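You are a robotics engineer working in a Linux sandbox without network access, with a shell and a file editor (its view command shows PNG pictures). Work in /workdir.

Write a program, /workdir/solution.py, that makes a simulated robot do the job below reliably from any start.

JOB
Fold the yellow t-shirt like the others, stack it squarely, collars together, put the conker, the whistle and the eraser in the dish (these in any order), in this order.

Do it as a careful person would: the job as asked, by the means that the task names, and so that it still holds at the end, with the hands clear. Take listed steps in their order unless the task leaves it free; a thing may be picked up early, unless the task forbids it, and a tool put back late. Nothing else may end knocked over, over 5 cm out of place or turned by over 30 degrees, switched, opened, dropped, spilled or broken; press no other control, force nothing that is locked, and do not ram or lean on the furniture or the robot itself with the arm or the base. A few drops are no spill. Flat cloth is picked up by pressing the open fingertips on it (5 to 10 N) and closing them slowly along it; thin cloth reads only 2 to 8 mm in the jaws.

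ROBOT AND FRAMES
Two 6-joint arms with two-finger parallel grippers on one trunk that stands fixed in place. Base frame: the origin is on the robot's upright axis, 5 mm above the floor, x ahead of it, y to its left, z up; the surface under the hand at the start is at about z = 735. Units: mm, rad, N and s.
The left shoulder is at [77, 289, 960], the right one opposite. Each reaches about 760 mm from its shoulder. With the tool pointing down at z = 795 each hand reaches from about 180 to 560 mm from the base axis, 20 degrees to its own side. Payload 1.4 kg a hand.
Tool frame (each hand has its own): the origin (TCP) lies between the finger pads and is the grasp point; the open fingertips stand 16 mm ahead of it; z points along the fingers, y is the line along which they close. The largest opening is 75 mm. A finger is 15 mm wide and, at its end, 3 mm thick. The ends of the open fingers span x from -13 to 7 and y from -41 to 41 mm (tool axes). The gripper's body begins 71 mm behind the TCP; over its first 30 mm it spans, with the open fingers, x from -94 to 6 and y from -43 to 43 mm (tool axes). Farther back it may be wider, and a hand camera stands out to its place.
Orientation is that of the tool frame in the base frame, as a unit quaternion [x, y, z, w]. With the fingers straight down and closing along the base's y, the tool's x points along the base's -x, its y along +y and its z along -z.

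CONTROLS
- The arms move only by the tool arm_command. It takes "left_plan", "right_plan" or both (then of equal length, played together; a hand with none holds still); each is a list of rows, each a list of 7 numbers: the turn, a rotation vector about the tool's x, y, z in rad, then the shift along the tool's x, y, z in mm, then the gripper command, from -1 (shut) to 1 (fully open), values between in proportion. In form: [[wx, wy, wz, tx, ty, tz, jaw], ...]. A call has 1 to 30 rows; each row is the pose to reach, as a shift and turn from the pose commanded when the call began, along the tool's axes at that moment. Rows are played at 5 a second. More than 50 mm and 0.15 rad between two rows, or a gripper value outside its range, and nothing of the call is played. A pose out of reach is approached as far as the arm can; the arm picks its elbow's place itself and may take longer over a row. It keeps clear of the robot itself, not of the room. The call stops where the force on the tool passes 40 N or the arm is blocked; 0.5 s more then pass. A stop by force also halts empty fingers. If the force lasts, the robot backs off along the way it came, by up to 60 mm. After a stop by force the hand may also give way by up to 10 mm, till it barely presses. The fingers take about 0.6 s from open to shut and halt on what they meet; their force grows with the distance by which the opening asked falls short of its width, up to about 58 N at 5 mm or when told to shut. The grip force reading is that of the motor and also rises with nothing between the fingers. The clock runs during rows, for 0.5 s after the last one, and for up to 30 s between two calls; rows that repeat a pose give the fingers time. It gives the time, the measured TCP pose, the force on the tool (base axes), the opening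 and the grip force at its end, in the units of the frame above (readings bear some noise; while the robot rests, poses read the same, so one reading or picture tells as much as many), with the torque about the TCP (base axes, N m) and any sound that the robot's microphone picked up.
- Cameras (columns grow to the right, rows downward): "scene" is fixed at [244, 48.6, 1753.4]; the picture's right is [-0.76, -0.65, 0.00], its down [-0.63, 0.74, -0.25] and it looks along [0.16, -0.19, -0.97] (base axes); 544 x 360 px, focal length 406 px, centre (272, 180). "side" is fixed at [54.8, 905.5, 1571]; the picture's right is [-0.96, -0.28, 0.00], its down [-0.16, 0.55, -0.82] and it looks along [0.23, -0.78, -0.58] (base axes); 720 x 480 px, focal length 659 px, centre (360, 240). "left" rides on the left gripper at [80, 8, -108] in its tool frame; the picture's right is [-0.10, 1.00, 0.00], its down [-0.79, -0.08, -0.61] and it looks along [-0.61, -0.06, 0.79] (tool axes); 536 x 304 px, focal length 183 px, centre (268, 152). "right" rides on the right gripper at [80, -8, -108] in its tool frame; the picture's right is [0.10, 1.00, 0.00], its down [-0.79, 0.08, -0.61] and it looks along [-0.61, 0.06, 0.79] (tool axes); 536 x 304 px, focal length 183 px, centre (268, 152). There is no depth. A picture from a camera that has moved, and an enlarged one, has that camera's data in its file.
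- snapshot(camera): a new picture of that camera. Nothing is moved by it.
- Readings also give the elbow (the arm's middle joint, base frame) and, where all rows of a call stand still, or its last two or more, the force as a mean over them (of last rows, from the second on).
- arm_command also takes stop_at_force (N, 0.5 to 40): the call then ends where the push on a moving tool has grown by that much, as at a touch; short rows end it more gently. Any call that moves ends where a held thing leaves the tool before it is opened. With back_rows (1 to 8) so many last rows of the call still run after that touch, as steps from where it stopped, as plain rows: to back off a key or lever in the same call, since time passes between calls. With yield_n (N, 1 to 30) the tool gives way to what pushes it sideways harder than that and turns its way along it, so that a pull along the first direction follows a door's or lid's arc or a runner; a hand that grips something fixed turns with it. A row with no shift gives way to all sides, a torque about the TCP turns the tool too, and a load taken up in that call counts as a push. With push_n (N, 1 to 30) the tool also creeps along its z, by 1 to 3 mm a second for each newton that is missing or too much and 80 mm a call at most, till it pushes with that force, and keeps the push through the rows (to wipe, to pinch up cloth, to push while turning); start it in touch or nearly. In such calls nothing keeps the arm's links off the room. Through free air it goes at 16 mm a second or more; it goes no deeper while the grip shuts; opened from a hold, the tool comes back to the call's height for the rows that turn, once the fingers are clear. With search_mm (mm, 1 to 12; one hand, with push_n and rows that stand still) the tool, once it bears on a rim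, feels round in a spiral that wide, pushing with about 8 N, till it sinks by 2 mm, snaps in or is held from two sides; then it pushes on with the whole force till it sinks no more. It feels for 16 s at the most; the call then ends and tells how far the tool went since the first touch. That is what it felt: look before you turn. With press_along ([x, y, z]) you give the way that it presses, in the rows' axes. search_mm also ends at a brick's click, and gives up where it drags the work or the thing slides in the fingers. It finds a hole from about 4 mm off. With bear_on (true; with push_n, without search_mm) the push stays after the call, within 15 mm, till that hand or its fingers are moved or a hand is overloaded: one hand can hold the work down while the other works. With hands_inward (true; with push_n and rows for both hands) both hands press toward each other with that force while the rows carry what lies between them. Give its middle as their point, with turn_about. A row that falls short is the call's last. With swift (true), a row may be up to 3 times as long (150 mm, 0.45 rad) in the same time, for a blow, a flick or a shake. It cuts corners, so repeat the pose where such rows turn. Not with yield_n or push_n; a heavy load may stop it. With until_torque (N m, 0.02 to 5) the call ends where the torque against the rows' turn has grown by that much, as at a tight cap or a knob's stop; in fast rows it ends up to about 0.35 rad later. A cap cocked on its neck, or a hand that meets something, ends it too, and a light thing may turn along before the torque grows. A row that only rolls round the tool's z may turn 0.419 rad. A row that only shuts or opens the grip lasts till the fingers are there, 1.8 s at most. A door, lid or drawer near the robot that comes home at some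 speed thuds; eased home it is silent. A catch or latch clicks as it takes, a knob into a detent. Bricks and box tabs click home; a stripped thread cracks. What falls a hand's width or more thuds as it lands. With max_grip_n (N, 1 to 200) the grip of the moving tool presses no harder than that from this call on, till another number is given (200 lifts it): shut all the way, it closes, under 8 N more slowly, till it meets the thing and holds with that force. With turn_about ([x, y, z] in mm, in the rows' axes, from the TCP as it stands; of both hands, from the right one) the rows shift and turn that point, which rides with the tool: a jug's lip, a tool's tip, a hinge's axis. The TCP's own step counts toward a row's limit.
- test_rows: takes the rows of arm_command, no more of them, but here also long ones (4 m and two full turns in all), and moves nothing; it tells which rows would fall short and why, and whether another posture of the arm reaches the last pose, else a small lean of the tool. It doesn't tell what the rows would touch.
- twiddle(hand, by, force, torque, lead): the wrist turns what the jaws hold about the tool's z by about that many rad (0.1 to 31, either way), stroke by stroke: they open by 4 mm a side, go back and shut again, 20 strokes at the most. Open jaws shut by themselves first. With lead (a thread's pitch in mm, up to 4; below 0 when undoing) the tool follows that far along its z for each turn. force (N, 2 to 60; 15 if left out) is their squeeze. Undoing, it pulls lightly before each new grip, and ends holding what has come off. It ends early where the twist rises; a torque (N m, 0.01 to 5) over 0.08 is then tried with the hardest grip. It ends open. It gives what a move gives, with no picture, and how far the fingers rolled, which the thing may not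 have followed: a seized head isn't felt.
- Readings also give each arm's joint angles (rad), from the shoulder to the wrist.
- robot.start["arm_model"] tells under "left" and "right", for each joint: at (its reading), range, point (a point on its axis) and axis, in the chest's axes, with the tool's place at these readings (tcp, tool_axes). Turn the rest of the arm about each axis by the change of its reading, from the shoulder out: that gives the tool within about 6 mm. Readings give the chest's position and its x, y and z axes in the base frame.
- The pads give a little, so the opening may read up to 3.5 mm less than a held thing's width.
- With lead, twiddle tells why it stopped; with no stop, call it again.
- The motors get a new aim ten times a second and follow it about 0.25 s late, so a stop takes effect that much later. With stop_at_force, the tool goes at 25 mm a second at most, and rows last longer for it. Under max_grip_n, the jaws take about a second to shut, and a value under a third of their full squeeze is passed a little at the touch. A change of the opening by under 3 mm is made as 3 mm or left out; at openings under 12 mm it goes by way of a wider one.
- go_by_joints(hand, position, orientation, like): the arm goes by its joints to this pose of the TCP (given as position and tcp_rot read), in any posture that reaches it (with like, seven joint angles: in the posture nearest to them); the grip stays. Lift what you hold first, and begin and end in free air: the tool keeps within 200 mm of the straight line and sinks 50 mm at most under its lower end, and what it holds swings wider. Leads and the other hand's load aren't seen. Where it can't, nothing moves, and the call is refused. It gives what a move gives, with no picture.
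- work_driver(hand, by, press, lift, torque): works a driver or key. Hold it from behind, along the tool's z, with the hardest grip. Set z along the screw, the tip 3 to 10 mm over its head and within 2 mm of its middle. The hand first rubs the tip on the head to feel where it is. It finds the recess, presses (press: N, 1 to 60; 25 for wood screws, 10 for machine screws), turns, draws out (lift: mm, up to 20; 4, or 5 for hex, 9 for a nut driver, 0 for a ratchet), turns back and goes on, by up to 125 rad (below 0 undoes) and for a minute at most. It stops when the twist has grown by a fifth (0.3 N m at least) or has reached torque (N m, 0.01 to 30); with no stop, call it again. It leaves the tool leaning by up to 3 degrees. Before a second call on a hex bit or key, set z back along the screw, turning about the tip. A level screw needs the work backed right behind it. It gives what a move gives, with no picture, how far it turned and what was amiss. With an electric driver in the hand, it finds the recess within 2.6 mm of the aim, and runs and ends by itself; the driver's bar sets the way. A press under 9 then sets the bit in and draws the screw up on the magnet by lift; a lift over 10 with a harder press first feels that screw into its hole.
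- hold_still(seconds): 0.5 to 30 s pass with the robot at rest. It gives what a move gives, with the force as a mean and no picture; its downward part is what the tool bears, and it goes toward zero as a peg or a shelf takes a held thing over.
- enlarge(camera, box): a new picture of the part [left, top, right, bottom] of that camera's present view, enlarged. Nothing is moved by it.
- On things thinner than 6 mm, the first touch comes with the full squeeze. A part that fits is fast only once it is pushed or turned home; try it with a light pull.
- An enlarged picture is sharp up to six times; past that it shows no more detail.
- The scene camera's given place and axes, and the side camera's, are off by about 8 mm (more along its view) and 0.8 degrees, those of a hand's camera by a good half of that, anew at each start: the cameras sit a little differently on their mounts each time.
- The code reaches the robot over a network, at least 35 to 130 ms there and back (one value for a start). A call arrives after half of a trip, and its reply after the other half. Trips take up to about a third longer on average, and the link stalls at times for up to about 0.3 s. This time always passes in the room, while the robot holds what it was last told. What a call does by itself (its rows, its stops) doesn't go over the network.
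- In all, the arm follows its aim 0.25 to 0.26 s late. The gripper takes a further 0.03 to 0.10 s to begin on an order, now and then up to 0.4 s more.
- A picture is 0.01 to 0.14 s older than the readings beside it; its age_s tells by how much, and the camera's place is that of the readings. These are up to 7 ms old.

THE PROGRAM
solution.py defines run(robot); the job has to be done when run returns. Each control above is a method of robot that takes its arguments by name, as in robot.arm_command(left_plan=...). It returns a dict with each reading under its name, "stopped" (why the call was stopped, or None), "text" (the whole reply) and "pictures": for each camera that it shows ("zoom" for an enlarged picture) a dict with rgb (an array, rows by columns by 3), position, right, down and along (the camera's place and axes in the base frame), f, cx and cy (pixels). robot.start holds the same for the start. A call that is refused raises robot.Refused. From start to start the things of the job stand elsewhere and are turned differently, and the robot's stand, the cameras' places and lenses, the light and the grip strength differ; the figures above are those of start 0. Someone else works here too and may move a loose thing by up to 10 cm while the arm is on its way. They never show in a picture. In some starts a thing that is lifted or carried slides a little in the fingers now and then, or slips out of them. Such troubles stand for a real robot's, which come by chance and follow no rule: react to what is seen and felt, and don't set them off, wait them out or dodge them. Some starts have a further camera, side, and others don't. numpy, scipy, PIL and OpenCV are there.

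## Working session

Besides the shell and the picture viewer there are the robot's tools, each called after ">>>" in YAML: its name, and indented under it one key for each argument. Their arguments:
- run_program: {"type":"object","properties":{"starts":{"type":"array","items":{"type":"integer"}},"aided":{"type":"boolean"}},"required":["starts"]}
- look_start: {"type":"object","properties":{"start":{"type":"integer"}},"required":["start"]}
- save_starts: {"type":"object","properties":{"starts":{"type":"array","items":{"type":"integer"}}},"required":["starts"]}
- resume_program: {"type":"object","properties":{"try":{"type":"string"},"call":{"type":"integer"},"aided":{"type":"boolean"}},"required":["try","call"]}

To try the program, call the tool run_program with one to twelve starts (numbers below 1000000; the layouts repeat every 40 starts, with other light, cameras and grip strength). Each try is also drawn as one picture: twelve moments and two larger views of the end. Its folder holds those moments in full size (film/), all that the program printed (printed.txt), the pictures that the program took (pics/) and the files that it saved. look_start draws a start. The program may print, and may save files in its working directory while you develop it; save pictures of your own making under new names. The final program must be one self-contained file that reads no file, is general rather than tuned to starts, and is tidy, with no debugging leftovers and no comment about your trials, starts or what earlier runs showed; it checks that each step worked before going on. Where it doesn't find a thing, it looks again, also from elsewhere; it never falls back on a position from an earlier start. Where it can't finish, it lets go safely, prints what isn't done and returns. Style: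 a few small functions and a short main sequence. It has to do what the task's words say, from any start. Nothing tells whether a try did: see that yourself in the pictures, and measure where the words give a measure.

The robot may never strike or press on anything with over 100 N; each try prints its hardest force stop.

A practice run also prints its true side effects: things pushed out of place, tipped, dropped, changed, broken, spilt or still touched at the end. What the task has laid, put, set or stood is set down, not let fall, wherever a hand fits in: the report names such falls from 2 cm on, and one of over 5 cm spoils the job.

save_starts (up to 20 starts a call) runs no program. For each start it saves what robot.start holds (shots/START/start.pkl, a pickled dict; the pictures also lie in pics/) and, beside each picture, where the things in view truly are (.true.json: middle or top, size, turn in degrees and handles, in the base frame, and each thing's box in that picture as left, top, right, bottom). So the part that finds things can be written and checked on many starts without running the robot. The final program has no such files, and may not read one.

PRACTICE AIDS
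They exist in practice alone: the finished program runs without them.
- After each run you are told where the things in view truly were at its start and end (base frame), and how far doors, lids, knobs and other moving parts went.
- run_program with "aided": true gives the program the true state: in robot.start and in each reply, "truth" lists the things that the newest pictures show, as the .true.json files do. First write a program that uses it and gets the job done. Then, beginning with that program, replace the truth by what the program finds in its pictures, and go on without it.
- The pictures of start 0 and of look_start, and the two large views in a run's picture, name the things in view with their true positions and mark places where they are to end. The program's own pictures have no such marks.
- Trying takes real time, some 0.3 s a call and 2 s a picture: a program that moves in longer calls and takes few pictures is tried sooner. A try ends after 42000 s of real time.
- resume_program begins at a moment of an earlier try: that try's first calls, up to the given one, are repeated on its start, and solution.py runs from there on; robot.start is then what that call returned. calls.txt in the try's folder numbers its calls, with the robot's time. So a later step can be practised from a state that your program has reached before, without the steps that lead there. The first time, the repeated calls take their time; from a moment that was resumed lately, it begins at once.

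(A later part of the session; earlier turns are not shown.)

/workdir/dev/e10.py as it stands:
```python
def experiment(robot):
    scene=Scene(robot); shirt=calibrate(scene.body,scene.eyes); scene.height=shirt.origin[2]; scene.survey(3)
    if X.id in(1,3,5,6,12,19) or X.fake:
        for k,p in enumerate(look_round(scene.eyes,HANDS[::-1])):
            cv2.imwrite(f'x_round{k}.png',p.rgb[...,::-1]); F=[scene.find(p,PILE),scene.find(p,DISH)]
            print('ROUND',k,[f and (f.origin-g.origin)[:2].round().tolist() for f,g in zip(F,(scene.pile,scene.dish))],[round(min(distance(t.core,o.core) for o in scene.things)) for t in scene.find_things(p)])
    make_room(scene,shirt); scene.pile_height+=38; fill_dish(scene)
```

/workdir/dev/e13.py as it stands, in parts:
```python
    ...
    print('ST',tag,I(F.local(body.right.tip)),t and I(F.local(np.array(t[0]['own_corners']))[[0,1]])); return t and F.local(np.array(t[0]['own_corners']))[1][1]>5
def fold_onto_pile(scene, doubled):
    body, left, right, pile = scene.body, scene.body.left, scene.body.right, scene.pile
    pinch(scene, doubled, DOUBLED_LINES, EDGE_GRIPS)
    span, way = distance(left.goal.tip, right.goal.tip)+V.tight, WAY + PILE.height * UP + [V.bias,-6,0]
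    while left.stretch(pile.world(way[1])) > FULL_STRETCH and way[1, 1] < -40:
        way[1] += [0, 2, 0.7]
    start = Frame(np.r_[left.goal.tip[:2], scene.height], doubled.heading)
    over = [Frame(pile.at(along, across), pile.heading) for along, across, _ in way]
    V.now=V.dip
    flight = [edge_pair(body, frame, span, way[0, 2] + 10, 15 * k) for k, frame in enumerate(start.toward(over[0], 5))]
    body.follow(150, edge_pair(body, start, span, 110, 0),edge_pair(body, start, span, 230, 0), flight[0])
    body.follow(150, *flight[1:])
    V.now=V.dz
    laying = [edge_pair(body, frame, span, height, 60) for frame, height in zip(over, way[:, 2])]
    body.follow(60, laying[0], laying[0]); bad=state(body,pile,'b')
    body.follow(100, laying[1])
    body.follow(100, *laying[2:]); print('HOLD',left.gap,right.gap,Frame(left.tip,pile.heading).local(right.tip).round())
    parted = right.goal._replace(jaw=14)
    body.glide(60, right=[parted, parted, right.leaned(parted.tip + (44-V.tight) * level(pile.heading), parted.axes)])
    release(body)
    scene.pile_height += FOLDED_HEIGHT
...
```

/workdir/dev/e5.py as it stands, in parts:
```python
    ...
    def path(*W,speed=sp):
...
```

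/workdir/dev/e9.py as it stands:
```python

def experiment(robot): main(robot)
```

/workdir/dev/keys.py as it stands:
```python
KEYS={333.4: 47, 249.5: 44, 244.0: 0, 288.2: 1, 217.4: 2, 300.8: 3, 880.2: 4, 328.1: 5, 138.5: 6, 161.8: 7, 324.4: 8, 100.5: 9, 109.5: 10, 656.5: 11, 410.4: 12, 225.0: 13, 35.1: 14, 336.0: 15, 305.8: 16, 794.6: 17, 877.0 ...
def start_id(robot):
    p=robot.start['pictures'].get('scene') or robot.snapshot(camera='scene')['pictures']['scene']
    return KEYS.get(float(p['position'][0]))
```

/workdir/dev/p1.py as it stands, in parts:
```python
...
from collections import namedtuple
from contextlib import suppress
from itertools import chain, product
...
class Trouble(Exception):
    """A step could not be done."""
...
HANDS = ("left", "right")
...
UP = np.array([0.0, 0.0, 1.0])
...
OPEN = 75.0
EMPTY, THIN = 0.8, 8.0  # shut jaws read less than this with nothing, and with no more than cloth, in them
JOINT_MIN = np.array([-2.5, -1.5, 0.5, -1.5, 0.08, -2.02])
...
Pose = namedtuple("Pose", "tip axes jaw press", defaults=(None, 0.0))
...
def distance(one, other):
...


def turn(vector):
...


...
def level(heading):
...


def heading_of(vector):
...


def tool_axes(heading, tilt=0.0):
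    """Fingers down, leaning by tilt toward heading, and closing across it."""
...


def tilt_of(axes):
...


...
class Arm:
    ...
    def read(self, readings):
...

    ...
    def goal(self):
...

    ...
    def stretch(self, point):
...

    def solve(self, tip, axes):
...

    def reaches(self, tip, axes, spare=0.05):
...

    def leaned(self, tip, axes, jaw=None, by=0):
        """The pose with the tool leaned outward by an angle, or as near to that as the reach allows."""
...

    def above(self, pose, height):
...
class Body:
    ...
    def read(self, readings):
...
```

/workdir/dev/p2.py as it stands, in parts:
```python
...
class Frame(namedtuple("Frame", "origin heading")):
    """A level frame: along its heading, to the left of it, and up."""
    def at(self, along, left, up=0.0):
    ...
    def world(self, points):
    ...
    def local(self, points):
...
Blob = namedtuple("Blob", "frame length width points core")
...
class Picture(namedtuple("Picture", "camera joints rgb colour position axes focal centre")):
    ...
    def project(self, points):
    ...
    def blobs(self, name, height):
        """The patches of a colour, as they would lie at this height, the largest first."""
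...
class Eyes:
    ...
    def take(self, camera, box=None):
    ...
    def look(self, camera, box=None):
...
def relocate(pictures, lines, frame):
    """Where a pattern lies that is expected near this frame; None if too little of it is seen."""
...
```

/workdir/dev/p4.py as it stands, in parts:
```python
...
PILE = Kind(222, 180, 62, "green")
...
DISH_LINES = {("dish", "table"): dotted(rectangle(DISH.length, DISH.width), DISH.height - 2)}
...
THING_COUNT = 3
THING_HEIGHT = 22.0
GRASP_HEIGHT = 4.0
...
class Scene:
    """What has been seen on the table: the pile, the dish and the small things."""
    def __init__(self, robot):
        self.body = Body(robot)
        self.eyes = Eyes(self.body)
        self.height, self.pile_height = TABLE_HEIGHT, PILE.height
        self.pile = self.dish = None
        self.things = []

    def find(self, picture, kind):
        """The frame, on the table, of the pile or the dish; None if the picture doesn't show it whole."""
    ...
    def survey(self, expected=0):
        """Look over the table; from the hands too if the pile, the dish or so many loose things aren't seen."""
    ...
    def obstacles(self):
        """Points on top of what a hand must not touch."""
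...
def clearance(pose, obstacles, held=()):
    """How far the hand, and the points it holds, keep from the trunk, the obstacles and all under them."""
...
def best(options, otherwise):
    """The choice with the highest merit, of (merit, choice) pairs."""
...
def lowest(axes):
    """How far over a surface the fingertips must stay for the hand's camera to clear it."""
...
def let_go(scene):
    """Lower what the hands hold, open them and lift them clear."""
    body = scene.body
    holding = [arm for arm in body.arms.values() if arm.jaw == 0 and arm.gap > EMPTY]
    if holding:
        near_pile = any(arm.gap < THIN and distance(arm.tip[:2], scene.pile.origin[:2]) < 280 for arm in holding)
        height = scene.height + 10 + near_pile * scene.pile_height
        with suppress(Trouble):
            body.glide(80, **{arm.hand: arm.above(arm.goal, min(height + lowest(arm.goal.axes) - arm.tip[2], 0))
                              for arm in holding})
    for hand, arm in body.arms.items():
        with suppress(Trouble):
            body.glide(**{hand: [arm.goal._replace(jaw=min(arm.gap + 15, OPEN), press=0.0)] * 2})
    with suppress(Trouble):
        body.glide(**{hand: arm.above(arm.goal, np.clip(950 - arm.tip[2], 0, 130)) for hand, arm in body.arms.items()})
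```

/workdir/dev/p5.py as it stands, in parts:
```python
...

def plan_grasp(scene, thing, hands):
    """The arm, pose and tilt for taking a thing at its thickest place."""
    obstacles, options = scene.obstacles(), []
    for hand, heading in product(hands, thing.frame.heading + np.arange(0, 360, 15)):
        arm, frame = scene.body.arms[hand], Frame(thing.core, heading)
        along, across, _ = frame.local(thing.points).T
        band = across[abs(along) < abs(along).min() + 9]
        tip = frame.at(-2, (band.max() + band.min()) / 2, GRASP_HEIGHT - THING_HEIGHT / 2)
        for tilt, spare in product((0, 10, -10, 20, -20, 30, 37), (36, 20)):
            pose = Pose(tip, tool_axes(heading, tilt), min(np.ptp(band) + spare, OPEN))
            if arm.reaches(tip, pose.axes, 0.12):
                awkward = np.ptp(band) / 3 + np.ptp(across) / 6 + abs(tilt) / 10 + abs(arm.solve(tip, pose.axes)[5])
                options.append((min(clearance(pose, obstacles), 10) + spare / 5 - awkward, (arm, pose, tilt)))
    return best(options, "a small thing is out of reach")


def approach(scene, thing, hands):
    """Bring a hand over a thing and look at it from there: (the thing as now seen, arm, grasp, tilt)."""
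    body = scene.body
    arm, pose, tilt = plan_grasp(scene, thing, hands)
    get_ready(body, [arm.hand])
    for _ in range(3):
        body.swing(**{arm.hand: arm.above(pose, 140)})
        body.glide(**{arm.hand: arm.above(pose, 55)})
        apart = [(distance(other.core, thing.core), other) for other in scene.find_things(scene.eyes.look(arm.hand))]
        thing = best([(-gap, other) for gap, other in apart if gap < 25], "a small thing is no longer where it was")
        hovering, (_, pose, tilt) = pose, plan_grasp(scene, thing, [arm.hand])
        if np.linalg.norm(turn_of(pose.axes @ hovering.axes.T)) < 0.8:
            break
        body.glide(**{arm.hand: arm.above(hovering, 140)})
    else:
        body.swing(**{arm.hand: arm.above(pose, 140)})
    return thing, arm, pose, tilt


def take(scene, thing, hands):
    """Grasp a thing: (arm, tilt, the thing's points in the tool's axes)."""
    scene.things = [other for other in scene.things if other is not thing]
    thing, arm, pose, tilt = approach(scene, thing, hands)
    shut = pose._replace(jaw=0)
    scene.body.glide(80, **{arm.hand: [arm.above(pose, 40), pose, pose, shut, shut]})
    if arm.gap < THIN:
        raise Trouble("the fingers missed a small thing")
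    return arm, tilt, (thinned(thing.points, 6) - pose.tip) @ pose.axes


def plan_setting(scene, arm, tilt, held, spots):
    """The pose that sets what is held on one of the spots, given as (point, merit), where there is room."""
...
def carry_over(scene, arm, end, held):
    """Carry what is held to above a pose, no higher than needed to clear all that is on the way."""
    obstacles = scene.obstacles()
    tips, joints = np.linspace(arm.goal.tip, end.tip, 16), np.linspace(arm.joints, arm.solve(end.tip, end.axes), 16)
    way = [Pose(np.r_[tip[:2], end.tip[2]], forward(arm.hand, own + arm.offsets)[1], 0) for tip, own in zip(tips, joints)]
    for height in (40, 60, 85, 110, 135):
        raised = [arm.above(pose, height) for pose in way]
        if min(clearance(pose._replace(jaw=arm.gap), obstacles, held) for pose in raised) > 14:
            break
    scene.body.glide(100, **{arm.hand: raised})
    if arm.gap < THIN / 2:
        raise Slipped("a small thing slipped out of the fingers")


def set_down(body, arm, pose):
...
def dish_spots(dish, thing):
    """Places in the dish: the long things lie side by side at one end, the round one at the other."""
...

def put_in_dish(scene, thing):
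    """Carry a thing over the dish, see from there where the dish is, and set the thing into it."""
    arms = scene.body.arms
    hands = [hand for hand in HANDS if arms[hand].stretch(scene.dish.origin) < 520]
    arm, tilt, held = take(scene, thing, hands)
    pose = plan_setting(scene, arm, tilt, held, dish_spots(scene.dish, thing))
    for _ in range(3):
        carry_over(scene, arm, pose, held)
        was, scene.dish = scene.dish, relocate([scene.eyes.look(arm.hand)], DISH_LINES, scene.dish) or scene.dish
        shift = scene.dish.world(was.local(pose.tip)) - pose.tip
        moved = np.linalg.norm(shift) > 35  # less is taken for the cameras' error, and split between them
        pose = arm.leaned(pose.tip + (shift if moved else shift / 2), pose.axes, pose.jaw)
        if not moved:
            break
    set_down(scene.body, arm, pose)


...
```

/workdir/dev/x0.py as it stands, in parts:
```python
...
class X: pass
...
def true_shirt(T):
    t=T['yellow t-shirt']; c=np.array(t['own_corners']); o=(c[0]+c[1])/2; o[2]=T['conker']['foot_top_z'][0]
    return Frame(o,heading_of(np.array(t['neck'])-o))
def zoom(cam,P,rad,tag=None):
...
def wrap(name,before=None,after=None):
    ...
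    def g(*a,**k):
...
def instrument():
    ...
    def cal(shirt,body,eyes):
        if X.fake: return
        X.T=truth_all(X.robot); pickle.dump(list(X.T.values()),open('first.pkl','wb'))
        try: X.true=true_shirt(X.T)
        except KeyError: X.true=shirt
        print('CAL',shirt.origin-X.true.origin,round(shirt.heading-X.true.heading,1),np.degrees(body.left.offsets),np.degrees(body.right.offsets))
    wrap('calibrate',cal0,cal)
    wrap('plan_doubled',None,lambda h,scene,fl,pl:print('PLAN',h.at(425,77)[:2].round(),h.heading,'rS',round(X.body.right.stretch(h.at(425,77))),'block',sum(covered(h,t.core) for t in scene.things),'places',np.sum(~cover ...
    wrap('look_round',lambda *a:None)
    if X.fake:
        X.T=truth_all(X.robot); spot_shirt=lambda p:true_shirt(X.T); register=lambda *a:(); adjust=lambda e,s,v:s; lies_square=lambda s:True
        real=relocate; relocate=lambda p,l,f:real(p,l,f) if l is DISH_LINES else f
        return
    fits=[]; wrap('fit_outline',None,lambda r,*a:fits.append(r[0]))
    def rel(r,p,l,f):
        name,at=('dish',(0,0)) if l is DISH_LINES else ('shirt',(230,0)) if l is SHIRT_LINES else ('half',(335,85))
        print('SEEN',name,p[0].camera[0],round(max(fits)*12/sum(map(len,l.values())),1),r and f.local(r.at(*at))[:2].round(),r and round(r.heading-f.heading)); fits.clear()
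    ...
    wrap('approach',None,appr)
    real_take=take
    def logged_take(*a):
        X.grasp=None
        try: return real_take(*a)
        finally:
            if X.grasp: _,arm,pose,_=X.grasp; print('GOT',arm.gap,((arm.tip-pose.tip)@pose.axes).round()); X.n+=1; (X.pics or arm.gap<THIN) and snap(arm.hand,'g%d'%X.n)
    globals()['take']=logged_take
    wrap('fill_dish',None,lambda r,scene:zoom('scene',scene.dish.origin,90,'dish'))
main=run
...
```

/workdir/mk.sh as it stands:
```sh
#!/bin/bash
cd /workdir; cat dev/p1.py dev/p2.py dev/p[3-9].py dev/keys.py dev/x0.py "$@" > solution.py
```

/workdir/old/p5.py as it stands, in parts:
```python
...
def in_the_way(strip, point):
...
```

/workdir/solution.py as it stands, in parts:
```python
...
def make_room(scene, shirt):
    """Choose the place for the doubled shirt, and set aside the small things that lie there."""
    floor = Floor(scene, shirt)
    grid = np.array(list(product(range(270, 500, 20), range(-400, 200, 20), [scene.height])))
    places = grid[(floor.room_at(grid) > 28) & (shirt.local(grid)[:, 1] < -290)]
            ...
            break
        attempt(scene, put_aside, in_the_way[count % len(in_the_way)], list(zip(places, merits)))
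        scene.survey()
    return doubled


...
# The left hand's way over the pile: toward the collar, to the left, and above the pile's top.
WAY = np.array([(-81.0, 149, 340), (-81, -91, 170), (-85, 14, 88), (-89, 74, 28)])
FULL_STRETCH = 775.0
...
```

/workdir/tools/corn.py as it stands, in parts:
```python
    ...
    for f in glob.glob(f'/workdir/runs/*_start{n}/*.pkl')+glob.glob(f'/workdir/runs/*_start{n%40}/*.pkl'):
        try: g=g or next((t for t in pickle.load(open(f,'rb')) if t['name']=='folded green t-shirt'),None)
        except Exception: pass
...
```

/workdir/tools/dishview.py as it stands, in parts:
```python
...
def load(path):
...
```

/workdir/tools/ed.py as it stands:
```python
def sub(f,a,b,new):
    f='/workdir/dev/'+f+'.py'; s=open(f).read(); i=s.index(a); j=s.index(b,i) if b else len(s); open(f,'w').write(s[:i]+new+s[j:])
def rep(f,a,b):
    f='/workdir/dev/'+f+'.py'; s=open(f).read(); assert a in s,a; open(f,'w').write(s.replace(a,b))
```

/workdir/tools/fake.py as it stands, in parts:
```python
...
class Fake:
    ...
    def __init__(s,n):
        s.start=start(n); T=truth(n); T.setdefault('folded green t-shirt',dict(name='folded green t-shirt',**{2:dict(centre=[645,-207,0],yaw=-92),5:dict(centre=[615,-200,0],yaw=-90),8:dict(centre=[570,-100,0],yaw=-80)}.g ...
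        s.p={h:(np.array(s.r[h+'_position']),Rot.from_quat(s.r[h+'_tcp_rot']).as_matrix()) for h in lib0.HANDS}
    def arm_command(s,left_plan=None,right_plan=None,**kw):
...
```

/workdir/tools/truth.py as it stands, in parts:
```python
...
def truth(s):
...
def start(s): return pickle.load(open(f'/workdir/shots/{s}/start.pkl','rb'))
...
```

```bash
cd /workdir && cat tools/caps.py; cat > /tmp/t.py <<'E'
import sys; sys.argv=['x']; sys.path.insert(0,'/workdir/tools')
import dishview as m, numpy as np, cv2, pickle
from truth import *
np.set_printoptions(precision=2,suppress=True)
ims=[]
for k in (223,239,255,178):
    P=m.load(f'/workdir/runs/020_start59/pics/{k}_right.png'); im=P.rgb[...,::-1].copy()
    for b in list(P.blobs('warm',747+11))[:5]:
        u,v=P.project(b.core); cv2.circle(im,(int(u),int(v)),2,(0,255,0),-1)
    ims.append(im)
cv2.imwrite('/workdir/view/a.png',np.vstack([np.hstack(ims[:2]),np.hstack(ims[2:])]))
class R: start=start(18)
sc=m.Scene(R); sc.height=751; sc.pile=m.Frame(np.array([473,-147,751.]),7); sc.dish=m.Frame(np.array([278,-229,751.]),-84)
F=m.Frame(np.array([196,-26,762.]),-75); pts=F.world(np.array(list(m.product(range(-22,23,4),range(-11,12,4),[0]))))
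th=m.Blob(F,46,23,pts,F.origin)
arm,pose,tilt=m.plan_grasp(sc,th,['right']); print(pose,tilt,m.heading_of(-pose.axes[:,0]),m.clearance(pose,sc.obstacles()))
for h in (0,55,140):
    p=arm.above(pose,h); print(h,m.tilt_of(p.axes),arm.solve(p.tip,p.axes),m.clearance(p,sc.obstacles()))
E
python3 /tmp/t.py
```

```text
import sys,pickle,numpy as np; sys.path[:0]=['/workdir/dev']
from lib0 import MOUNT,rv
def frames(h,q):
    s=-1 if h=="left" else 1
    steps=[([0,0,0],[0,0,s],q[0]),([20,0,0],[0,1,0],q[1]),([0,0,264],[0,1,0],q[3]-np.pi/2),([245,0,60],[0,1,0],q[4]),([74,0,0],[0,0,-s],q[5]-np.pi/2),([0,0,0],[s,0,0],q[6])]
    p=MOUNT[h].copy();R=np.eye(3);F=[]
    for t,a,v in steps:
        p=p+R@t; R=R@rv(np.array(a)*v); F.append((p,R))
    F.append((p+R@[166.3,0,-44],R@np.array([[0,0,1],[0,1,0],[-1,0,0.]]))); return F
X=pickle.load(open('/workdir/tools/coll.pkl','rb'))[0]; FR=[1,2,2,3,3,6,6,6,6,6]; TT=np.linspace(0,1,7)
NAMES=['upper','elbow','fore','w1','w2','hand','bodyA','bodyB','fingers','boom']
def balls(h,q):
    F=frames(h,q); L=X[:,None,:3]+TT[None,:,None]*(X[:,3:6]-X[:,:3])[:,None]
    return np.vstack([F[f][0]+L[c]@F[f][1].T for c,f in enumerate(FR)]),np.repeat(X[:,6],7)
def gap(ql,qr):
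    (a,r),(b,_)=balls('left',ql),balls('right',qr); d=np.linalg.norm(a[:,None]-b,axis=2)-r[:,None]-r; i,j=np.unravel_index(d.argmin(),d.shape)
    return d.min(),NAMES[i//7],NAMES[j//7]
def beam(h,q):
    a,r=balls(h,q); a=a[21:]; r=r[21:]; dx=a[:,0]-170; dz=np.maximum(a[:,2]-880,800-a[:,2])
    d=np.hypot(np.maximum(dx,0),np.maximum(dz,0))+np.minimum(np.maximum(dx,dz),0)-r
    return d.min(),NAMES[3+d.argmin()//7]
def table(h,q,z):
    a,r=balls(h,q); d=a[:,2]-r-z; d[56:63]=99; return d.min(),NAMES[d.argmin()//7]
Pose(tip=array([194.16, -24.75, 755.  ]), axes=array([[-0.47,  0.87, -0.17],
       [ 0.81,  0.5 ,  0.3 ],
       [ 0.34,  0.  , -0.94]]), jaw=np.float64(60.49489742783179), press=0.0) -20 -59.999999999999986 -22.33958700741087
0 20.00000000000001 [0.77 0.42 2.43 0.2  1.23 1.83] -22.33958700741087
55 20.00000000000001 [0.77 0.22 2.38 0.45 1.23 1.83] -22.33958700741087
140 20.00000000000001 [0.77 0.01 2.21 0.83 1.23 1.83] -22.33958700741087
```

View /workdir/view/a.png

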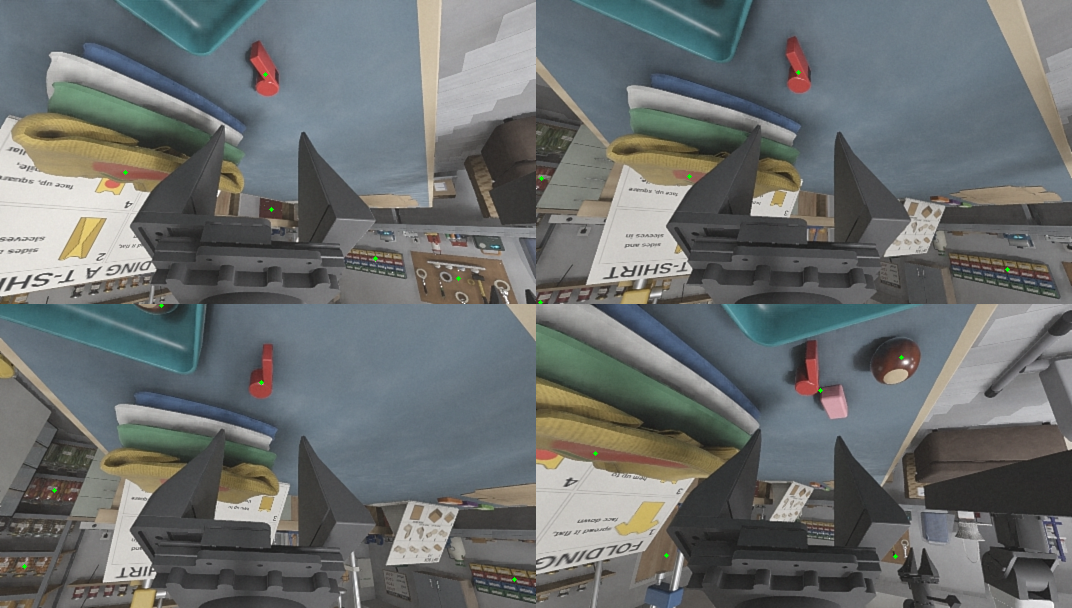

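```bash
cd /workdir && python3 - <<'E'
import sys; sys.path.insert(0,'tools')
from ed import *
rep('p6','WAY = np.array([(-81.0, 149, 340), (-81, -91, 170), (-85, 14, 88), (-89, 74, 28)])','WAY = np.array([(-84.0, 149, 340), (-84, -91, 170), (-88, 14, 88), (-92, 74, 28)])')
rep('p1','EMPTY, THIN = 0.8, 8.0  # shut jaws read less than this with nothing, and with no more than cloth, in them','EMPTY, THIN = 0.8, 4.0  # shut jaws read more than this with cloth, and with a small thing, in them')
rep('p4','near_pile = any(arm.gap < THIN and distance(arm.tip[:2], scene.pile.origin[:2]) < 280 for arm in holding)\n',
 'with_cloth = body.left.jaw == body.right.jaw == 0\n        near_pile = with_cloth and any(distance(arm.tip[:2], scene.pile.origin[:2]) < 280 for arm in holding)\n')
rep('p4','''        self.things = []

    def find(''','''        self.things, self.grasps_tried = [], []

    def find(''')
sub('p5','def plan_grasp','def approach','''def plan_grasp(scene, thing, handicaps):
    """The arm, pose and tilt for taking a thing at its thickest place; a grasp that has failed is avoided."""
    obstacles, options = scene.obstacles(), []
    tried = [pose.axes for pose in scene.grasps_tried if distance(pose.tip, thing.core) < 25]
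    for hand, heading in product(handicaps, thing.frame.heading + np.arange(0, 360, 15)):
        arm, frame = scene.body.arms[hand], Frame(thing.core, heading)
        along, across, _ = frame.local(thing.points).T
        band = across[abs(along) < abs(along).min() + 9]
        tip = frame.at(-2, (band.max() + band.min()) / 2, GRASP_HEIGHT - THING_HEIGHT / 2)
        unfit = handicaps[hand] + np.ptp(band) / 3 + np.ptp(across) / 6
        unfit += 5 * sum(axes[:, 1] @ level(heading + 90) > 0.8 for axes in tried)
        for tilt, spare in product((0, 10, -10, 20, -20, 30, 37), (36, 20)):
            pose = Pose(tip, tool_axes(heading, tilt), min(np.ptp(band) + spare, OPEN))
            if arm.reaches(tip, pose.axes, 0.12):
                room, awkward = clearance(pose, obstacles), abs(tilt) / 10 + abs(arm.solve(tip, pose.axes)[5])
                options.append((min(room, 2 * room, 10) + spare / 5 - unfit - awkward, (arm, pose, tilt)))
    return best(options, "a small thing is out of reach")


''')
rep('p5','def approach(scene, thing, hands):','def approach(scene, thing, handicaps):')
rep('p5','''    arm, pose, tilt = plan_grasp(scene, thing, hands)
''','''    arm, pose, tilt = plan_grasp(scene, thing, handicaps)
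    scene.grasps_tried.append(pose)
''')
rep('p5','plan_grasp(scene, thing, [arm.hand])','plan_grasp(scene, thing, {arm.hand: 0})')
rep('p5','''def take(scene, thing, hands):
    """Grasp a thing: (arm, tilt, the thing's points in the tool's axes)."""''','''def take(scene, thing, handicaps):
    """Grasp a thing with the hand that suits best after its handicap: (arm, tilt, the thing in the tool's axes)."""''')
rep('p5','approach(scene, thing, hands)','approach(scene, thing, handicaps)')
rep('p5','if arm.gap < THIN / 2:','if arm.gap < THIN:')
sub('p5','def put_in_dish',None,'''def set_in_dish(scene, arm, tilt, held, spots):
    """Carry what is held over the dish, see from there where the dish is, and set it in."""
    pose = plan_setting(scene, arm, tilt, held, spots)
    for _ in range(3):
        carry_over(scene, arm, pose, held)
        was, scene.dish = scene.dish, relocate([scene.eyes.look(arm.hand)], DISH_LINES, scene.dish) or scene.dish
        shift = scene.dish.world(was.local(pose.tip)) - pose.tip
        moved = np.linalg.norm(shift) > 35  # less is taken for the cameras' error, and split between them
        pose = arm.leaned(pose.tip + (shift if moved else shift / 2), pose.axes, pose.jaw)
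        if not moved:
            break
    set_down(scene.body, arm, pose)


def set_on_table(scene, arm, tilt, held, spots):
    pose = plan_setting(scene, arm, tilt, held, [spot for spot in spots if arm.stretch(spot[0]) < 560])
    carry_over(scene, arm, pose, held)
    set_down(scene.body, arm, pose)


@contextmanager
def attempt(scene):
    """A move of a small thing; if it goes wrong, the hands let go, so that it can be tried again."""
    try:
        yield
    except Trouble as trouble:
        print("Trying again, as", trouble)
        let_go(scene)


def fill_dish(scene, free):
    """Put the small things in the dish, looking anew after each; a hand too far from it passes them on."""
    handicaps = {hand: 15 * (arm.stretch(scene.dish.origin) > 520) for hand, arm in scene.body.arms.items()}
    passing_spots = [(free.at(*shift), 0) for shift in product((-40, 0, 40), repeat=2)]
    placed = 0
    for count in range(12):
        scene.survey(THING_COUNT - placed)
        loose = sorted(scene.loose(), key=lambda thing: distance(thing.core, scene.dish.origin))
        if not loose:
            break
        thing = loose[(count - placed) % len(loose)]
        with attempt(scene):
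            arm, tilt, held = take(scene, thing, handicaps)
            if handicaps[arm.hand]:
                set_on_table(scene, arm, tilt, held, passing_spots)
            else:
                set_in_dish(scene, arm, tilt, held, dish_spots(scene.dish, thing))
                placed += 1
    else:
        scene.survey()
    if scene.loose() or max(placed, len(scene.things)) < THING_COUNT:
        raise Trouble("not all of them are seen to lie in it")
''')
rep('p1','from contextlib import suppress','from contextlib import contextmanager, suppress')
rep('p6','''        attempt(scene, put_aside, in_the_way[count % len(in_the_way)], list(zip(places, merits)))
''','''        with attempt(scene):
            taken = take(scene, in_the_way[count % len(in_the_way)], dict.fromkeys(HANDS, 0))
            set_on_table(scene, *taken, zip(places, merits))
''')
rep('p6','fill_dish(scene)','fill_dish(scene, free=Frame(doubled.at(420, -40), doubled.heading))')
rep('x0',"lambda r,scene:zoom('scene',scene.dish.origin,90,'dish')","lambda r,scene,**k:zoom('scene',scene.dish.origin,90,'dish')")
E
cat dev/e10.py; sed -i "s/\['right'\])/{'right':0,'left':15})/; s/print(pose,tilt/print(arm.hand,pose,tilt/" /tmp/t.py; python3 /tmp/t.py; python3 -c "
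import sys; sys.path.insert(0,'tools')
from truth import *
for n in range(20):
    T=truth(n); print(n,[T[k]['centre'][:2] for k in('conker','whistle','eraser') if k in T])"
```

```text
def experiment(robot):
    scene=Scene(robot); shirt=calibrate(scene.body,scene.eyes); scene.height=shirt.origin[2]; scene.survey(3)
    if X.id in(1,3,5,6,12,19) or X.fake:
        for k,p in enumerate(look_round(scene.eyes,HANDS[::-1])):
            cv2.imwrite(f'x_round{k}.png',p.rgb[...,::-1]); F=[scene.find(p,PILE),scene.find(p,DISH)]
            print('ROUND',k,[f and (f.origin-g.origin)[:2].round().tolist() for f,g in zip(F,(scene.pile,scene.dish))],[round(min(distance(t.core,o.core) for o in scene.things)) for t in scene.find_things(p)])
    make_room(scene,shirt); scene.pile_height+=38; fill_dish(scene)
right Pose(tip=array([194.16, -24.75, 755.  ]), axes=array([[-0.47,  0.87, -0.17],
       [ 0.81,  0.5 ,  0.3 ],
       [ 0.34,  0.  , -0.94]]), jaw=np.float64(60.49489742783179), press=0.0) -20 -59.999999999999986 -22.33958700741087
0 20.00000000000001 [0.77 0.42 2.43 0.2  1.23 1.83] -22.33958700741087
55 20.00000000000001 [0.77 0.22 2.38 0.45 1.23 1.83] -22.33958700741087
140 20.00000000000001 [0.77 0.01 2.21 0.83 1.23 1.83] -22.33958700741087
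0 [[267.0, -93.0], [352.0, -82.0], [427.0, -71.0]]
1 [[363.0, -63.0], [442.0, -121.0], [435.0, -34.0]]
2 [[434.0, -116.0], [368.0, -9.0], [437.0, -16.0]]
3 [[379.0, -108.0], [331.0, -36.0], [412.0, -39.0]]
4 [[417.0, 73.0], [371.0, -31.0], [297.0, -43.0]]
5 [[433.0, -119.0], [353.0, -150.0], [390.0, -10.0]]
6 [[421.0, 157.0], [494.0, 158.0], [293.0, 208.0]]
7 [[335.0, -158.0], [349.0, -57.0], [424.0, -48.0]]
8 [[394.0, -104.0], [317.0, 35.0], [389.0, 41.0]]
9 [[294.0, -64.0], [286.0, -1.0], [355.0, 2.0]]
10 [[404.0, -177.0], [463.0, -173.0], [400.0, -95.0]]
11 [[271.0, -15.0], [467.0, 4.0], [339.0, 48.0]]
12 [[401.0, -21.0], [245.0, -112.0], [286.0, -17.0]]
13 [[364.0, -81.0], [432.0, -43.0], [344.0, -14.0]]
14 [[304.0, -75.0], [381.0, -30.0], [390.0, -100.0]]
15 [[408.0, 101.0], [413.0, 29.0], [336.0, 129.0]]
16 [[316.0, -184.0], [429.0, 4.0], [329.0, -12.0]]
17 [[322.0, -169.0], [320.0, 13.0], [469.0, 20.0]]
18 [[390.0, -120.0], [391.0, -43.0], [310.0, -64.0]]
19 [[344.0, -21.0], [446.0, 136.0], [344.0, 141.0]]
```

```bash
cd /workdir && python3 - <<'E'
import sys; sys.path.insert(0,'tools')
from ed import *
sub('p5','        for tilt, spare in product(','    return best(options, "a small thing is out','''        for tilt, off_trunk, spare in product((0, 10, -10, 20, -20, 30, 37), (0, 12, 24), (36, 20)):
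            axes = turn([0, np.radians(off_trunk), 0]) @ tool_axes(heading, tilt)
            if arm.reaches(tip, axes, 0.12) and lowest(axes) < GRASP_HEIGHT:
                pose = Pose(tip, axes, min(np.ptp(band) + spare, OPEN))
                room, awkward = clearance(pose, obstacles), abs(tilt) / 10 + off_trunk / 2 + abs(arm.solve(tip, axes)[5])
                options.append((min(room, 2 * room, 10) + spare / 5 - unfit - awkward, (arm, pose, tilt)))
''')
E
cat >> /tmp/t.py <<'E'
import time
for x,y,hd in ((196,-26,-75),(196,-26,0),(196,-26,45),(190,-120,90),(205,60,-60),(220,-26,-75),(240,-26,-75),(520,20,0)):
    F=m.Frame(np.array([x,y,762.]),hd); pts=F.world(np.array(list(m.product(range(-22,23,4),range(-11,12,4),[0])))); th=m.Blob(F,46,23,pts,F.origin); t=time.time()
    arm,pose,tilt=m.plan_grasp(sc,th,{'right':0,'left':15}); print(x,y,hd,arm.hand,tilt,round(m.heading_of(-pose.axes[:,0])),pose.axes[:,2],round(pose.jaw),round(m.clearance(pose,sc.obstacles())),round(time.time()-t,1))
E
python3 /tmp/t.py
```

```text
right Pose(tip=array([194.16, -24.75, 755.  ]), axes=array([[-0.39,  0.85, -0.36],
       [ 0.81,  0.5 ,  0.3 ],
       [ 0.43, -0.18, -0.88]]), jaw=np.float64(44.49489742783179), press=0.0) -20 -64.48236704917262 -0.4548222332005025
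0 27.919895822128126 [0.69 0.56 2.27 0.41 1.09 1.75] -0.4548222332005025
55 27.919895822128126 [0.69 0.38 2.24 0.63 1.09 1.75] -0.4548222332005025
140 27.919895822128126 [0.69 0.17 2.09 0.98 1.09 1.75] -0.4548222332005025
196 -26 -75 right -20 -64 [-0.36  0.3  -0.88] 44 0 0.5
196 -26 0 right -20 -19 [-0.68  0.09 -0.72] 60 4 0.5
196 -26 45 right -20 49 [-0.43 -0.24 -0.87] 56 1 0.5
190 -120 90 right 0 76 [-0.41  0.   -0.91] 44 -5 0.5
205 60 -60 right -20 -49 [-0.43  0.24 -0.87] 60 7 0.5
220 -26 -75 right 0 104 [-0.41  0.   -0.91] 56 9 0.5
240 -26 -75 right -10 -60 [-0.09  0.15 -0.98] 60 10 0.5
520 20 0 right -20 150 [ 0.3  -0.17 -0.94] 67 21 0.3
```

>>> save_starts:
  starts: [120,121,122,123,124,125,126,127,128,129,130,131,132,133,134,135,136,137,138,139]

```text
shots/120: start.pkl, pics/000_scene.true.json, pics/000_right.true.json, pics/000_left.true.json, pics/000_side.true.json
shots/121: start.pkl, pics/000_scene.true.json, pics/000_right.true.json, pics/000_left.true.json, pics/000_side.true.json
shots/122: start.pkl, pics/000_scene.true.json, pics/000_right.true.json, pics/000_left.true.json, pics/000_side.true.json
shots/123: start.pkl, pics/000_scene.true.json, pics/000_right.true.json, pics/000_left.true.json, pics/000_side.true.json
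shots/124: start.pkl, pics/000_scene.true.json, pics/000_right.true.json, pics/000_left.true.json, pics/000_side.true.json
shots/125: start.pkl, pics/000_scene.true.json, pics/000_right.true.json, pics/000_left.true.json, pics/000_side.true.json
shots/126: start.pkl, pics/000_scene.true.json, pics/000_right.true.json, pics/000_left.true.json, pics/000_side.true.json
shots/127: start.pkl, pics/000_scene.true.json, pics/000_right.true.json, pics/000_left.true.json, pics/000_side.true.json
shots/128: start.pkl, pics/000_scene.true.json, pics/000_right.true.json, pics/000_left.true.json, pics/000_side.true.json
shots/129: start.pkl, pics/000_scene.true.json, pics/000_right.true.json, pics/000_left.true.json, pics/000_side.true.json
shots/130: start.pkl, pics/000_scene.true.json, pics/000_right.true.json, pics/000_left.true.json, pics/000_side.true.json
shots/131: start.pkl, pics/000_scene.true.json, pics/000_right.true.json, pics/000_left.true.json, pics/000_side.true.json
shots/132: start.pkl, pics/000_scene.true.json, pics/000_right.true.json, pics/000_left.true.json, pics/000_side.true.json
shots/133: start.pkl, pics/000_scene.true.json, pics/000_right.true.json, pics/000_left.true.json, pics/000_side.true.json
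shots/134: start.pkl, pics/000_scene.true.json, pics/000_right.true.json, pics/000_left.true.json, pics/000_side.true.json
shots/135: start.pkl, pics/000_scene.true.json, pics/000_right.true.json, pics/000_left.true.json, pics/000_side.true.json
shots/136: start.pkl, pics/000_scene.true.json, pics/000_right.true.json, pics/000_left.true.json, pics/000_side.true.json
shots/137: start.pkl, pics/000_scene.true.json, pics/000_right.true.json, pics/000_left.true.json, pics/000_side.true.json
shots/138: start.pkl, pics/000_scene.true.json, pics/000_right.true.json, pics/000_left.true.json, pics/000_side.true.json
shots/139: start.pkl, pics/000_scene.true.json, pics/000_right.true.json, pics/000_left.true.json, pics/000_side.true.json
```

>>> save_starts:
  starts: [160,161,162,163,164,165,166,167,168,169,170,171,172,173,174,175,176,177,178,179]

```text
shots/160: start.pkl, pics/000_scene.true.json, pics/000_right.true.json, pics/000_left.true.json, pics/000_side.true.json
shots/161: start.pkl, pics/000_scene.true.json, pics/000_right.true.json, pics/000_left.true.json, pics/000_side.true.json
shots/162: start.pkl, pics/000_scene.true.json, pics/000_right.true.json, pics/000_left.true.json, pics/000_side.true.json
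shots/163: start.pkl, pics/000_scene.true.json, pics/000_right.true.json, pics/000_left.true.json, pics/000_side.true.json
shots/164: start.pkl, pics/000_scene.true.json, pics/000_right.true.json, pics/000_left.true.json, pics/000_side.true.json
shots/165: start.pkl, pics/000_scene.true.json, pics/000_right.true.json, pics/000_left.true.json, pics/000_side.true.json
shots/166: start.pkl, pics/000_scene.true.json, pics/000_right.true.json, pics/000_left.true.json, pics/000_side.true.json
shots/167: start.pkl, pics/000_scene.true.json, pics/000_right.true.json, pics/000_left.true.json, pics/000_side.true.json
shots/168: start.pkl, pics/000_scene.true.json, pics/000_right.true.json, pics/000_left.true.json, pics/000_side.true.json
shots/169: start.pkl, pics/000_scene.true.json, pics/000_right.true.json, pics/000_left.true.json, pics/000_side.true.json
shots/170: start.pkl, pics/000_scene.true.json, pics/000_right.true.json, pics/000_left.true.json, pics/000_side.true.json
shots/171: start.pkl, pics/000_scene.true.json, pics/000_right.true.json, pics/000_left.true.json, pics/000_side.true.json
shots/172: start.pkl, pics/000_scene.true.json, pics/000_right.true.json, pics/000_left.true.json, pics/000_side.true.json
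shots/173: start.pkl, pics/000_scene.true.json, pics/000_right.true.json, pics/000_left.true.json, pics/000_side.true.json
shots/174: start.pkl, pics/000_scene.true.json, pics/000_right.true.json, pics/000_left.true.json, pics/000_side.true.json
shots/175: start.pkl, pics/000_scene.true.json, pics/000_right.true.json, pics/000_left.true.json, pics/000_side.true.json
shots/176: start.pkl, pics/000_scene.true.json, pics/000_right.true.json, pics/000_left.true.json, pics/000_side.true.json
shots/177: start.pkl, pics/000_scene.true.json, pics/000_right.true.json, pics/000_left.true.json, pics/000_side.true.json
shots/178: start.pkl, pics/000_scene.true.json, pics/000_right.true.json, pics/000_left.true.json, pics/000_side.true.json
shots/179: start.pkl, pics/000_scene.true.json, pics/000_right.true.json, pics/000_left.true.json, pics/000_side.true.json
```

```bash
cd /workdir && cat tools/truth.py; ls shots | tr '\n' ' '
```

```text
import json,glob,sys,numpy as np,pickle
def truth(s):
    T={}
    for f in sorted(glob.glob(f'/workdir/shots/{s}/pics/*.true.json')):
        for t in json.load(open(f))['things']: T.setdefault(t['name'],t)
    return T
def start(s): return pickle.load(open(f'/workdir/shots/{s}/start.pkl','rb'))
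if __name__=='__main__':
  for s in map(int,sys.argv[1:]):
    T=truth(s); d=start(s)
    print('==',s,d['left_position'],d['right_position'],d['chest position'],{c:(list(map(float,p['position'])),p['f'],p['rgb'].shape) for c,p in d['pictures'].items() if c in('scene','side')})
    for n,t in T.items():
        print('  ',{k:v for k,v in t.items() if k not in('box','corners','tilt')})
0 1 10 11 12 120 121 122 123 124 125 126 127 128 129 13 130 131 132 133 134 135 136 137 138 139 14 15 16 160 161 162 163 164 165 166 167 168 169 17 170 171 172 173 174 175 176 177 178 179 18 19 2 209 249 289 3 329 369 4 409 41 42 449 46 489 49 5 52 54 59 6 7 8 82 89 9 99 
```

```bash
cd /workdir && python3 - <<'E'
import sys,os; sys.path.insert(0,'tools')
from truth import *
for n in [*range(120,140),*range(160,180)]:
    T=truth(n); s=T.get('yellow t-shirt'); c=np.array(s['own_corners']) if s else np.zeros((4,3)); g=T.get('folded green t-shirt')
    th=[T[k]['centre'][:2] for k in('conker','whistle','eraser') if k in T]
    print(n,((c[0]+c[1])/2)[:2].round(),g and (g['centre'][:2],g['yaw']),T.get('dish',{}).get('centre',[])[:2],len(th),min(th) if th else'', 'side' in start(n)['pictures'])
src=open('dev/keys.py').read(); ns={}; exec(src,ns); K=ns['KEYS']
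for d in os.listdir('shots'): K[float(start(int(d))['pictures']['scene']['position'][0])]=int(d)
K[json.load(open('runs/020_start58/pics/000_scene.json'))['position'][0]]=58
open('dev/keys.py','w').write('KEYS='+repr(K)+'\n'+src[src.index('def start_id'):])
E
```

```text
120 [296. 246.] ([486.0, -241.0], -100.0) [281.0, -281.0] 3 [267.0, -93.0] True
121 [388. 252.] ([633.0, -180.0], -91.0) [397.0, -254.0] 3 [363.0, -63.0] True
122 [355. 283.] ([645.0, -206.0], -92.0) [423.0, -271.0] 3 [368.0, -9.0] True
123 [314. 261.] ([595.0, -153.0], -86.0) [390.0, -218.0] 3 [331.0, -36.0] True
124 [314. 348.] ([574.0, -101.0], -92.0) [341.0, -154.0] 3 [297.0, -43.0] True
125 [344. 240.] None [390.0, -280.0] 3 [353.0, -150.0] True
126 [286. 420.] ([595.0, -19.0], -85.0) [386.0, -63.0] 3 [293.0, 208.0] True
127 [362. 218.] ([582.0, -209.0], -91.0) [379.0, -309.0] 3 [335.0, -158.0] True
128 [274. 292.] ([575.0, -96.0], -80.0) [362.0, -211.0] 3 [317.0, 35.0] True
129 [238. 309.] ([509.0, -185.0], -91.0) [290.0, -250.0] 3 [286.0, -1.0] True
130 [345. 264.] ([632.0, -210.0], -83.0) [411.0, -279.0] 3 [400.0, -95.0] True
131 [263. 294.] ([557.0, -155.0], -82.0) [335.0, -154.0] 3 [271.0, -15.0] True
132 [252. 228.] ([493.0, -196.0], -83.0) [280.0, -260.0] 3 [245.0, -112.0] True
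133 [318. 296.] ([567.0, -204.0], -92.0) [359.0, -269.0] 3 [344.0, -14.0] True
134 [250. 208.] ([471.0, -276.0], -90.0) [268.0, -314.0] 3 [304.0, -75.0] True
135 [321. 380.] ([580.0, -106.0], -94.0) [352.0, -157.0] 3 [336.0, 129.0] True
136 [308. 272.] ([557.0, -189.0], -105.0) [324.0, -292.0] 3 [317.0, -184.0] True
137 [296. 258.] ([511.0, -208.0], -89.0) [291.0, -278.0] 3 [270.0, 17.0] True
138 [293. 262.] ([578.0, -185.0], -83.0) [383.0, -268.0] 3 [310.0, -64.0] True
139 [254. 401.] ([595.0, -10.0], -79.0) [390.0, -130.0] 3 [344.0, -21.0] True
160 [296. 246.] ([486.0, -241.0], -100.0) [281.0, -281.0] 3 [267.0, -93.0] True
161 [388. 252.] ([633.0, -180.0], -91.0) [397.0, -254.0] 3 [363.0, -63.0] True
162 [355. 282.] None [423.0, -271.0] 3 [368.0, -9.0] True
163 [314. 261.] ([595.0, -153.0], -86.0) [390.0, -218.0] 3 [331.0, -36.0] True
164 [314. 348.] ([574.0, -101.0], -92.0) [341.0, -154.0] 3 [297.0, -43.0] True
165 [344. 240.] ([604.0, -220.0], -87.0) [390.0, -280.0] 3 [353.0, -150.0] True
166 [286. 420.] ([595.0, -19.0], -85.0) [386.0, -63.0] 3 [293.0, 208.0] True
167 [362. 218.] ([582.0, -209.0], -91.0) [379.0, -309.0] 3 [335.0, -158.0] True
168 [274. 292.] ([575.0, -96.0], -80.0) [362.0, -211.0] 3 [317.0, 35.0] True
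169 [238. 309.] ([509.0, -185.0], -91.0) [290.0, -250.0] 3 [286.0, -1.0] True
170 [345. 264.] ([632.0, -210.0], -83.0) [411.0, -279.0] 3 [400.0, -95.0] True
171 [263. 294.] ([557.0, -155.0], -82.0) [335.0, -154.0] 3 [271.0, -15.0] True
172 [252. 228.] ([493.0, -196.0], -83.0) [280.0, -260.0] 3 [245.0, -112.0] True
173 [318. 296.] ([567.0, -204.0], -92.0) [359.0, -269.0] 3 [344.0, -14.0] True
174 [250. 208.] ([471.0, -276.0], -90.0) [268.0, -314.0] 3 [304.0, -75.0] True
175 [321. 380.] ([580.0, -106.0], -94.0) [352.0, -157.0] 3 [336.0, 129.0] True
176 [308. 272.] ([557.0, -189.0], -105.0) [324.0, -292.0] 3 [316.0, -184.0] True
177 [296. 258.] ([511.0, -208.0], -89.0) [291.0, -278.0] 3 [270.0, 17.0] True
178 [293. 262.] ([578.0, -185.0], -83.0) [383.0, -268.0] 3 [310.0, -64.0] True
179 [254. 401.] ([595.0, -10.0], -79.0) [390.0, -130.0] 3 [344.0, -21.0] True
```

```bash
cd /workdir && grep -n "s.strip=None" tools/fake.py | cut -c250-600; python3 - <<'E'
s=open('/workdir/tools/fake.py').read()
s=s.replace("        s.p={h:(np.array(s.r[h+'_position'])","""        D=np.array(eval(os.environ.get('SHIFT','0,0'))+(0,),float)
        if D.any():
            hem=np.mean(T['yellow t-shirt']['own_corners'][:2],axis=0); D[:2]=np.clip(hem[:2]+D[:2],[180,170],[410,440])-hem[:2]
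            for t in s.T:
                for k in('centre','own_corners','neck'):
                    if k in t: t[k]=(np.array(t[k])+D).tolist()
        s.p={h:(np.array(s.r[h+'_position'])""",1)
open('/workdir/tools/fake.py','w').write(s)
E
./mk.sh dev/e9.py; for S in 0,0 -100,0 50,0; do echo "## $S"; SHIFT=$S tools/dry.sh "Not done"; done
```

```text
s.shift=np.zeros(3); s.held={}; s.z=T['conker']['foot_top_z'][0]; s.T=list(T.values()); s.start['truth']=s.T; s.r=dict(s.start); s.t=0; s.n=0
## 0,0
## -100,0
BEAM fold_onto_pile carry_cloth follow left: boom {0: -3, 12: -7, 14: -11}
BEAM fold_onto_pile release left: boom {0: -13, 12: -17, 14: -20}
BEAM pat_flat right: boom {0: -6, 14: -2}
BEAM fill_dish take approach swing right: fingers {0: -5}
BEAM fill_dish take approach right: fingers {0: -7, 12: -1}
BEAM fill_dish set_in_dish carry_over right: fingers {0: -5}
BEAM fill_dish set_in_dish set_down right: bodyB {0: -18, 12: -6, 14: -9}
ARMS fold_onto_pile carry_cloth follow: boom upper {14: 4}
BEAM fill_dish take right: bodyA {18: -2}
## 50,0
Not done: folding and stacking the t-shirt, and putting the conker, the whistle and the er {6: 1, 19: 1}
```

```bash
cd /workdir && for n in 6 19; do SHIFT=50,0 python3 tools/fake.py $n 2>&1 | cut -c1-220 | tail -12; done; for S in 0,60 0,-60; do echo "## $S"; SHIFT=$S tools/dry.sh "Not done"; done
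```

```text
START 6
PLAN [500. 109.] -90 rS 601 block 3 places 110
Not done: folding and stacking the t-shirt, and putting the conker, the whistle and the eraser in the dish; the right hand cannot reach [ 715.  114. 1138.].
  time 241
START 19
PLAN [500. 109.] -90 rS 601 block 2 places 66
Not done: folding and stacking the t-shirt, and putting the conker, the whistle and the eraser in the dish; the right hand cannot reach [ 700.  129. 1145.].
  time 202
## 0,60
## 0,-60
Not done: folding and stacking the t-shirt, and putting the conker, the whistle and the er {2: 1, 10: 1}
```

```bash
cd /workdir && python3 - <<'E'
import sys; sys.path.insert(0,'tools')
from ed import *
rep('p6','''def fold_onto_pile(scene, doubled):''','''def way_over(body, pile, span):
    """The left hand's way over the pile, with its outermost points drawn in till both hands reach them."""
    way = WAY + PILE.height * UP
    while body.right.stretch(pile.world(way[0] + [span, 0, 0])) > FULL_STRETCH - 5 and way[0, 1] > way[3, 1]:
        way[0, 1] -= 2
    while body.left.stretch(pile.world(way[1])) > FULL_STRETCH and way[1, 1] < way[2, 1]:
        way[1] += [0, 2, 0.7]
    return way


def fold_onto_pile(scene, doubled):''')
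sub('p6','    span, way = distance(left.goal.tip','    start = Frame(np.r_[left','''    span = distance(left.goal.tip, right.goal.tip) + 10
    way = way_over(body, pile, span)
''')
rep('x0',"    wrap('look_round',lambda *a:None)","    wrap('way_over',None,lambda w,*a:(w[:2,1]!=WAY[:2,1]).any() and print('WAY',w[:2,1]))")
E
./mk.sh dev/e9.py; for n in 6 19; do SHIFT=50,0 python3 tools/fake.py $n 2>&1 | cut -c1-220 | tail -12; done;for n in 2 10; do SHIFT=0,-60 python3 tools/fake.py $n 2>&1 | cut -c1-220 | tail -12; done;  tools/dry.sh "Not done|WAY"
```

```text
START 6
PLAN [500. 109.] -90 rS 601 block 3 places 110
WAY [115. -91.]
  time 372
START 19
PLAN [500. 109.] -90 rS 601 block 2 places 66
WAY [123. -91.]
  time 339
START 2
PLAN [540.  49.] -80 rS 594 block 0 places 72
WAY [149. -25.]
  time 276
START 10
PLAN [540.  49.] -80 rS 594 block 0 places 80
WAY [149. -17.]
  time 255
WAY [149. -87.] {2: 1}
WAY [149. -73.] {10: 1}
```

```bash
cd /workdir && cat dev/p[1-6].py | awk 'length>120{print NR": "$0}'
```

```text
294:         return list(map(Frame, np.linspace(self.origin, other.origin, count), np.linspace(self.heading, other.heading, count)))
362:         patches = cv2.findContours(np.uint8(shrunk(grown(self.mask(name), 1), 1)), cv2.RETR_EXTERNAL, cv2.CHAIN_APPROX_NONE)[0]
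420:         pixels = np.clip(wide.project(point + reach * np.array([level(a) for a in range(0, 360, 20)])), 0, wide.rgb.shape[1::-1])
473:         inside = cv2.fillPoly(np.zeros((140, 140), np.float32), [np.int32(hem.world(dotted(SHIRT, 0))[:, :2] / 5 + 70.5)], 1)
497:             miss, slopes = linearised(lambda e: ((picture.moved(e).project(dots[nearest]) - seen) * across).sum(1), error)
800:                 room, awkward = clearance(pose, obstacles), abs(tilt) / 10 + off_trunk / 2 + abs(arm.solve(tip, axes)[5])
855:     way = [Pose(np.r_[tip[:2], end.tip[2]], forward(arm.hand, own + arm.offsets)[1], 0) for tip, own in zip(tips, joints)]
867:     body.glide(70, **{arm.hand: [arm.above(shut, 36), shut, shut._replace(press=1.5), pose, pose, pose, arm.above(pose, 50)]})
```

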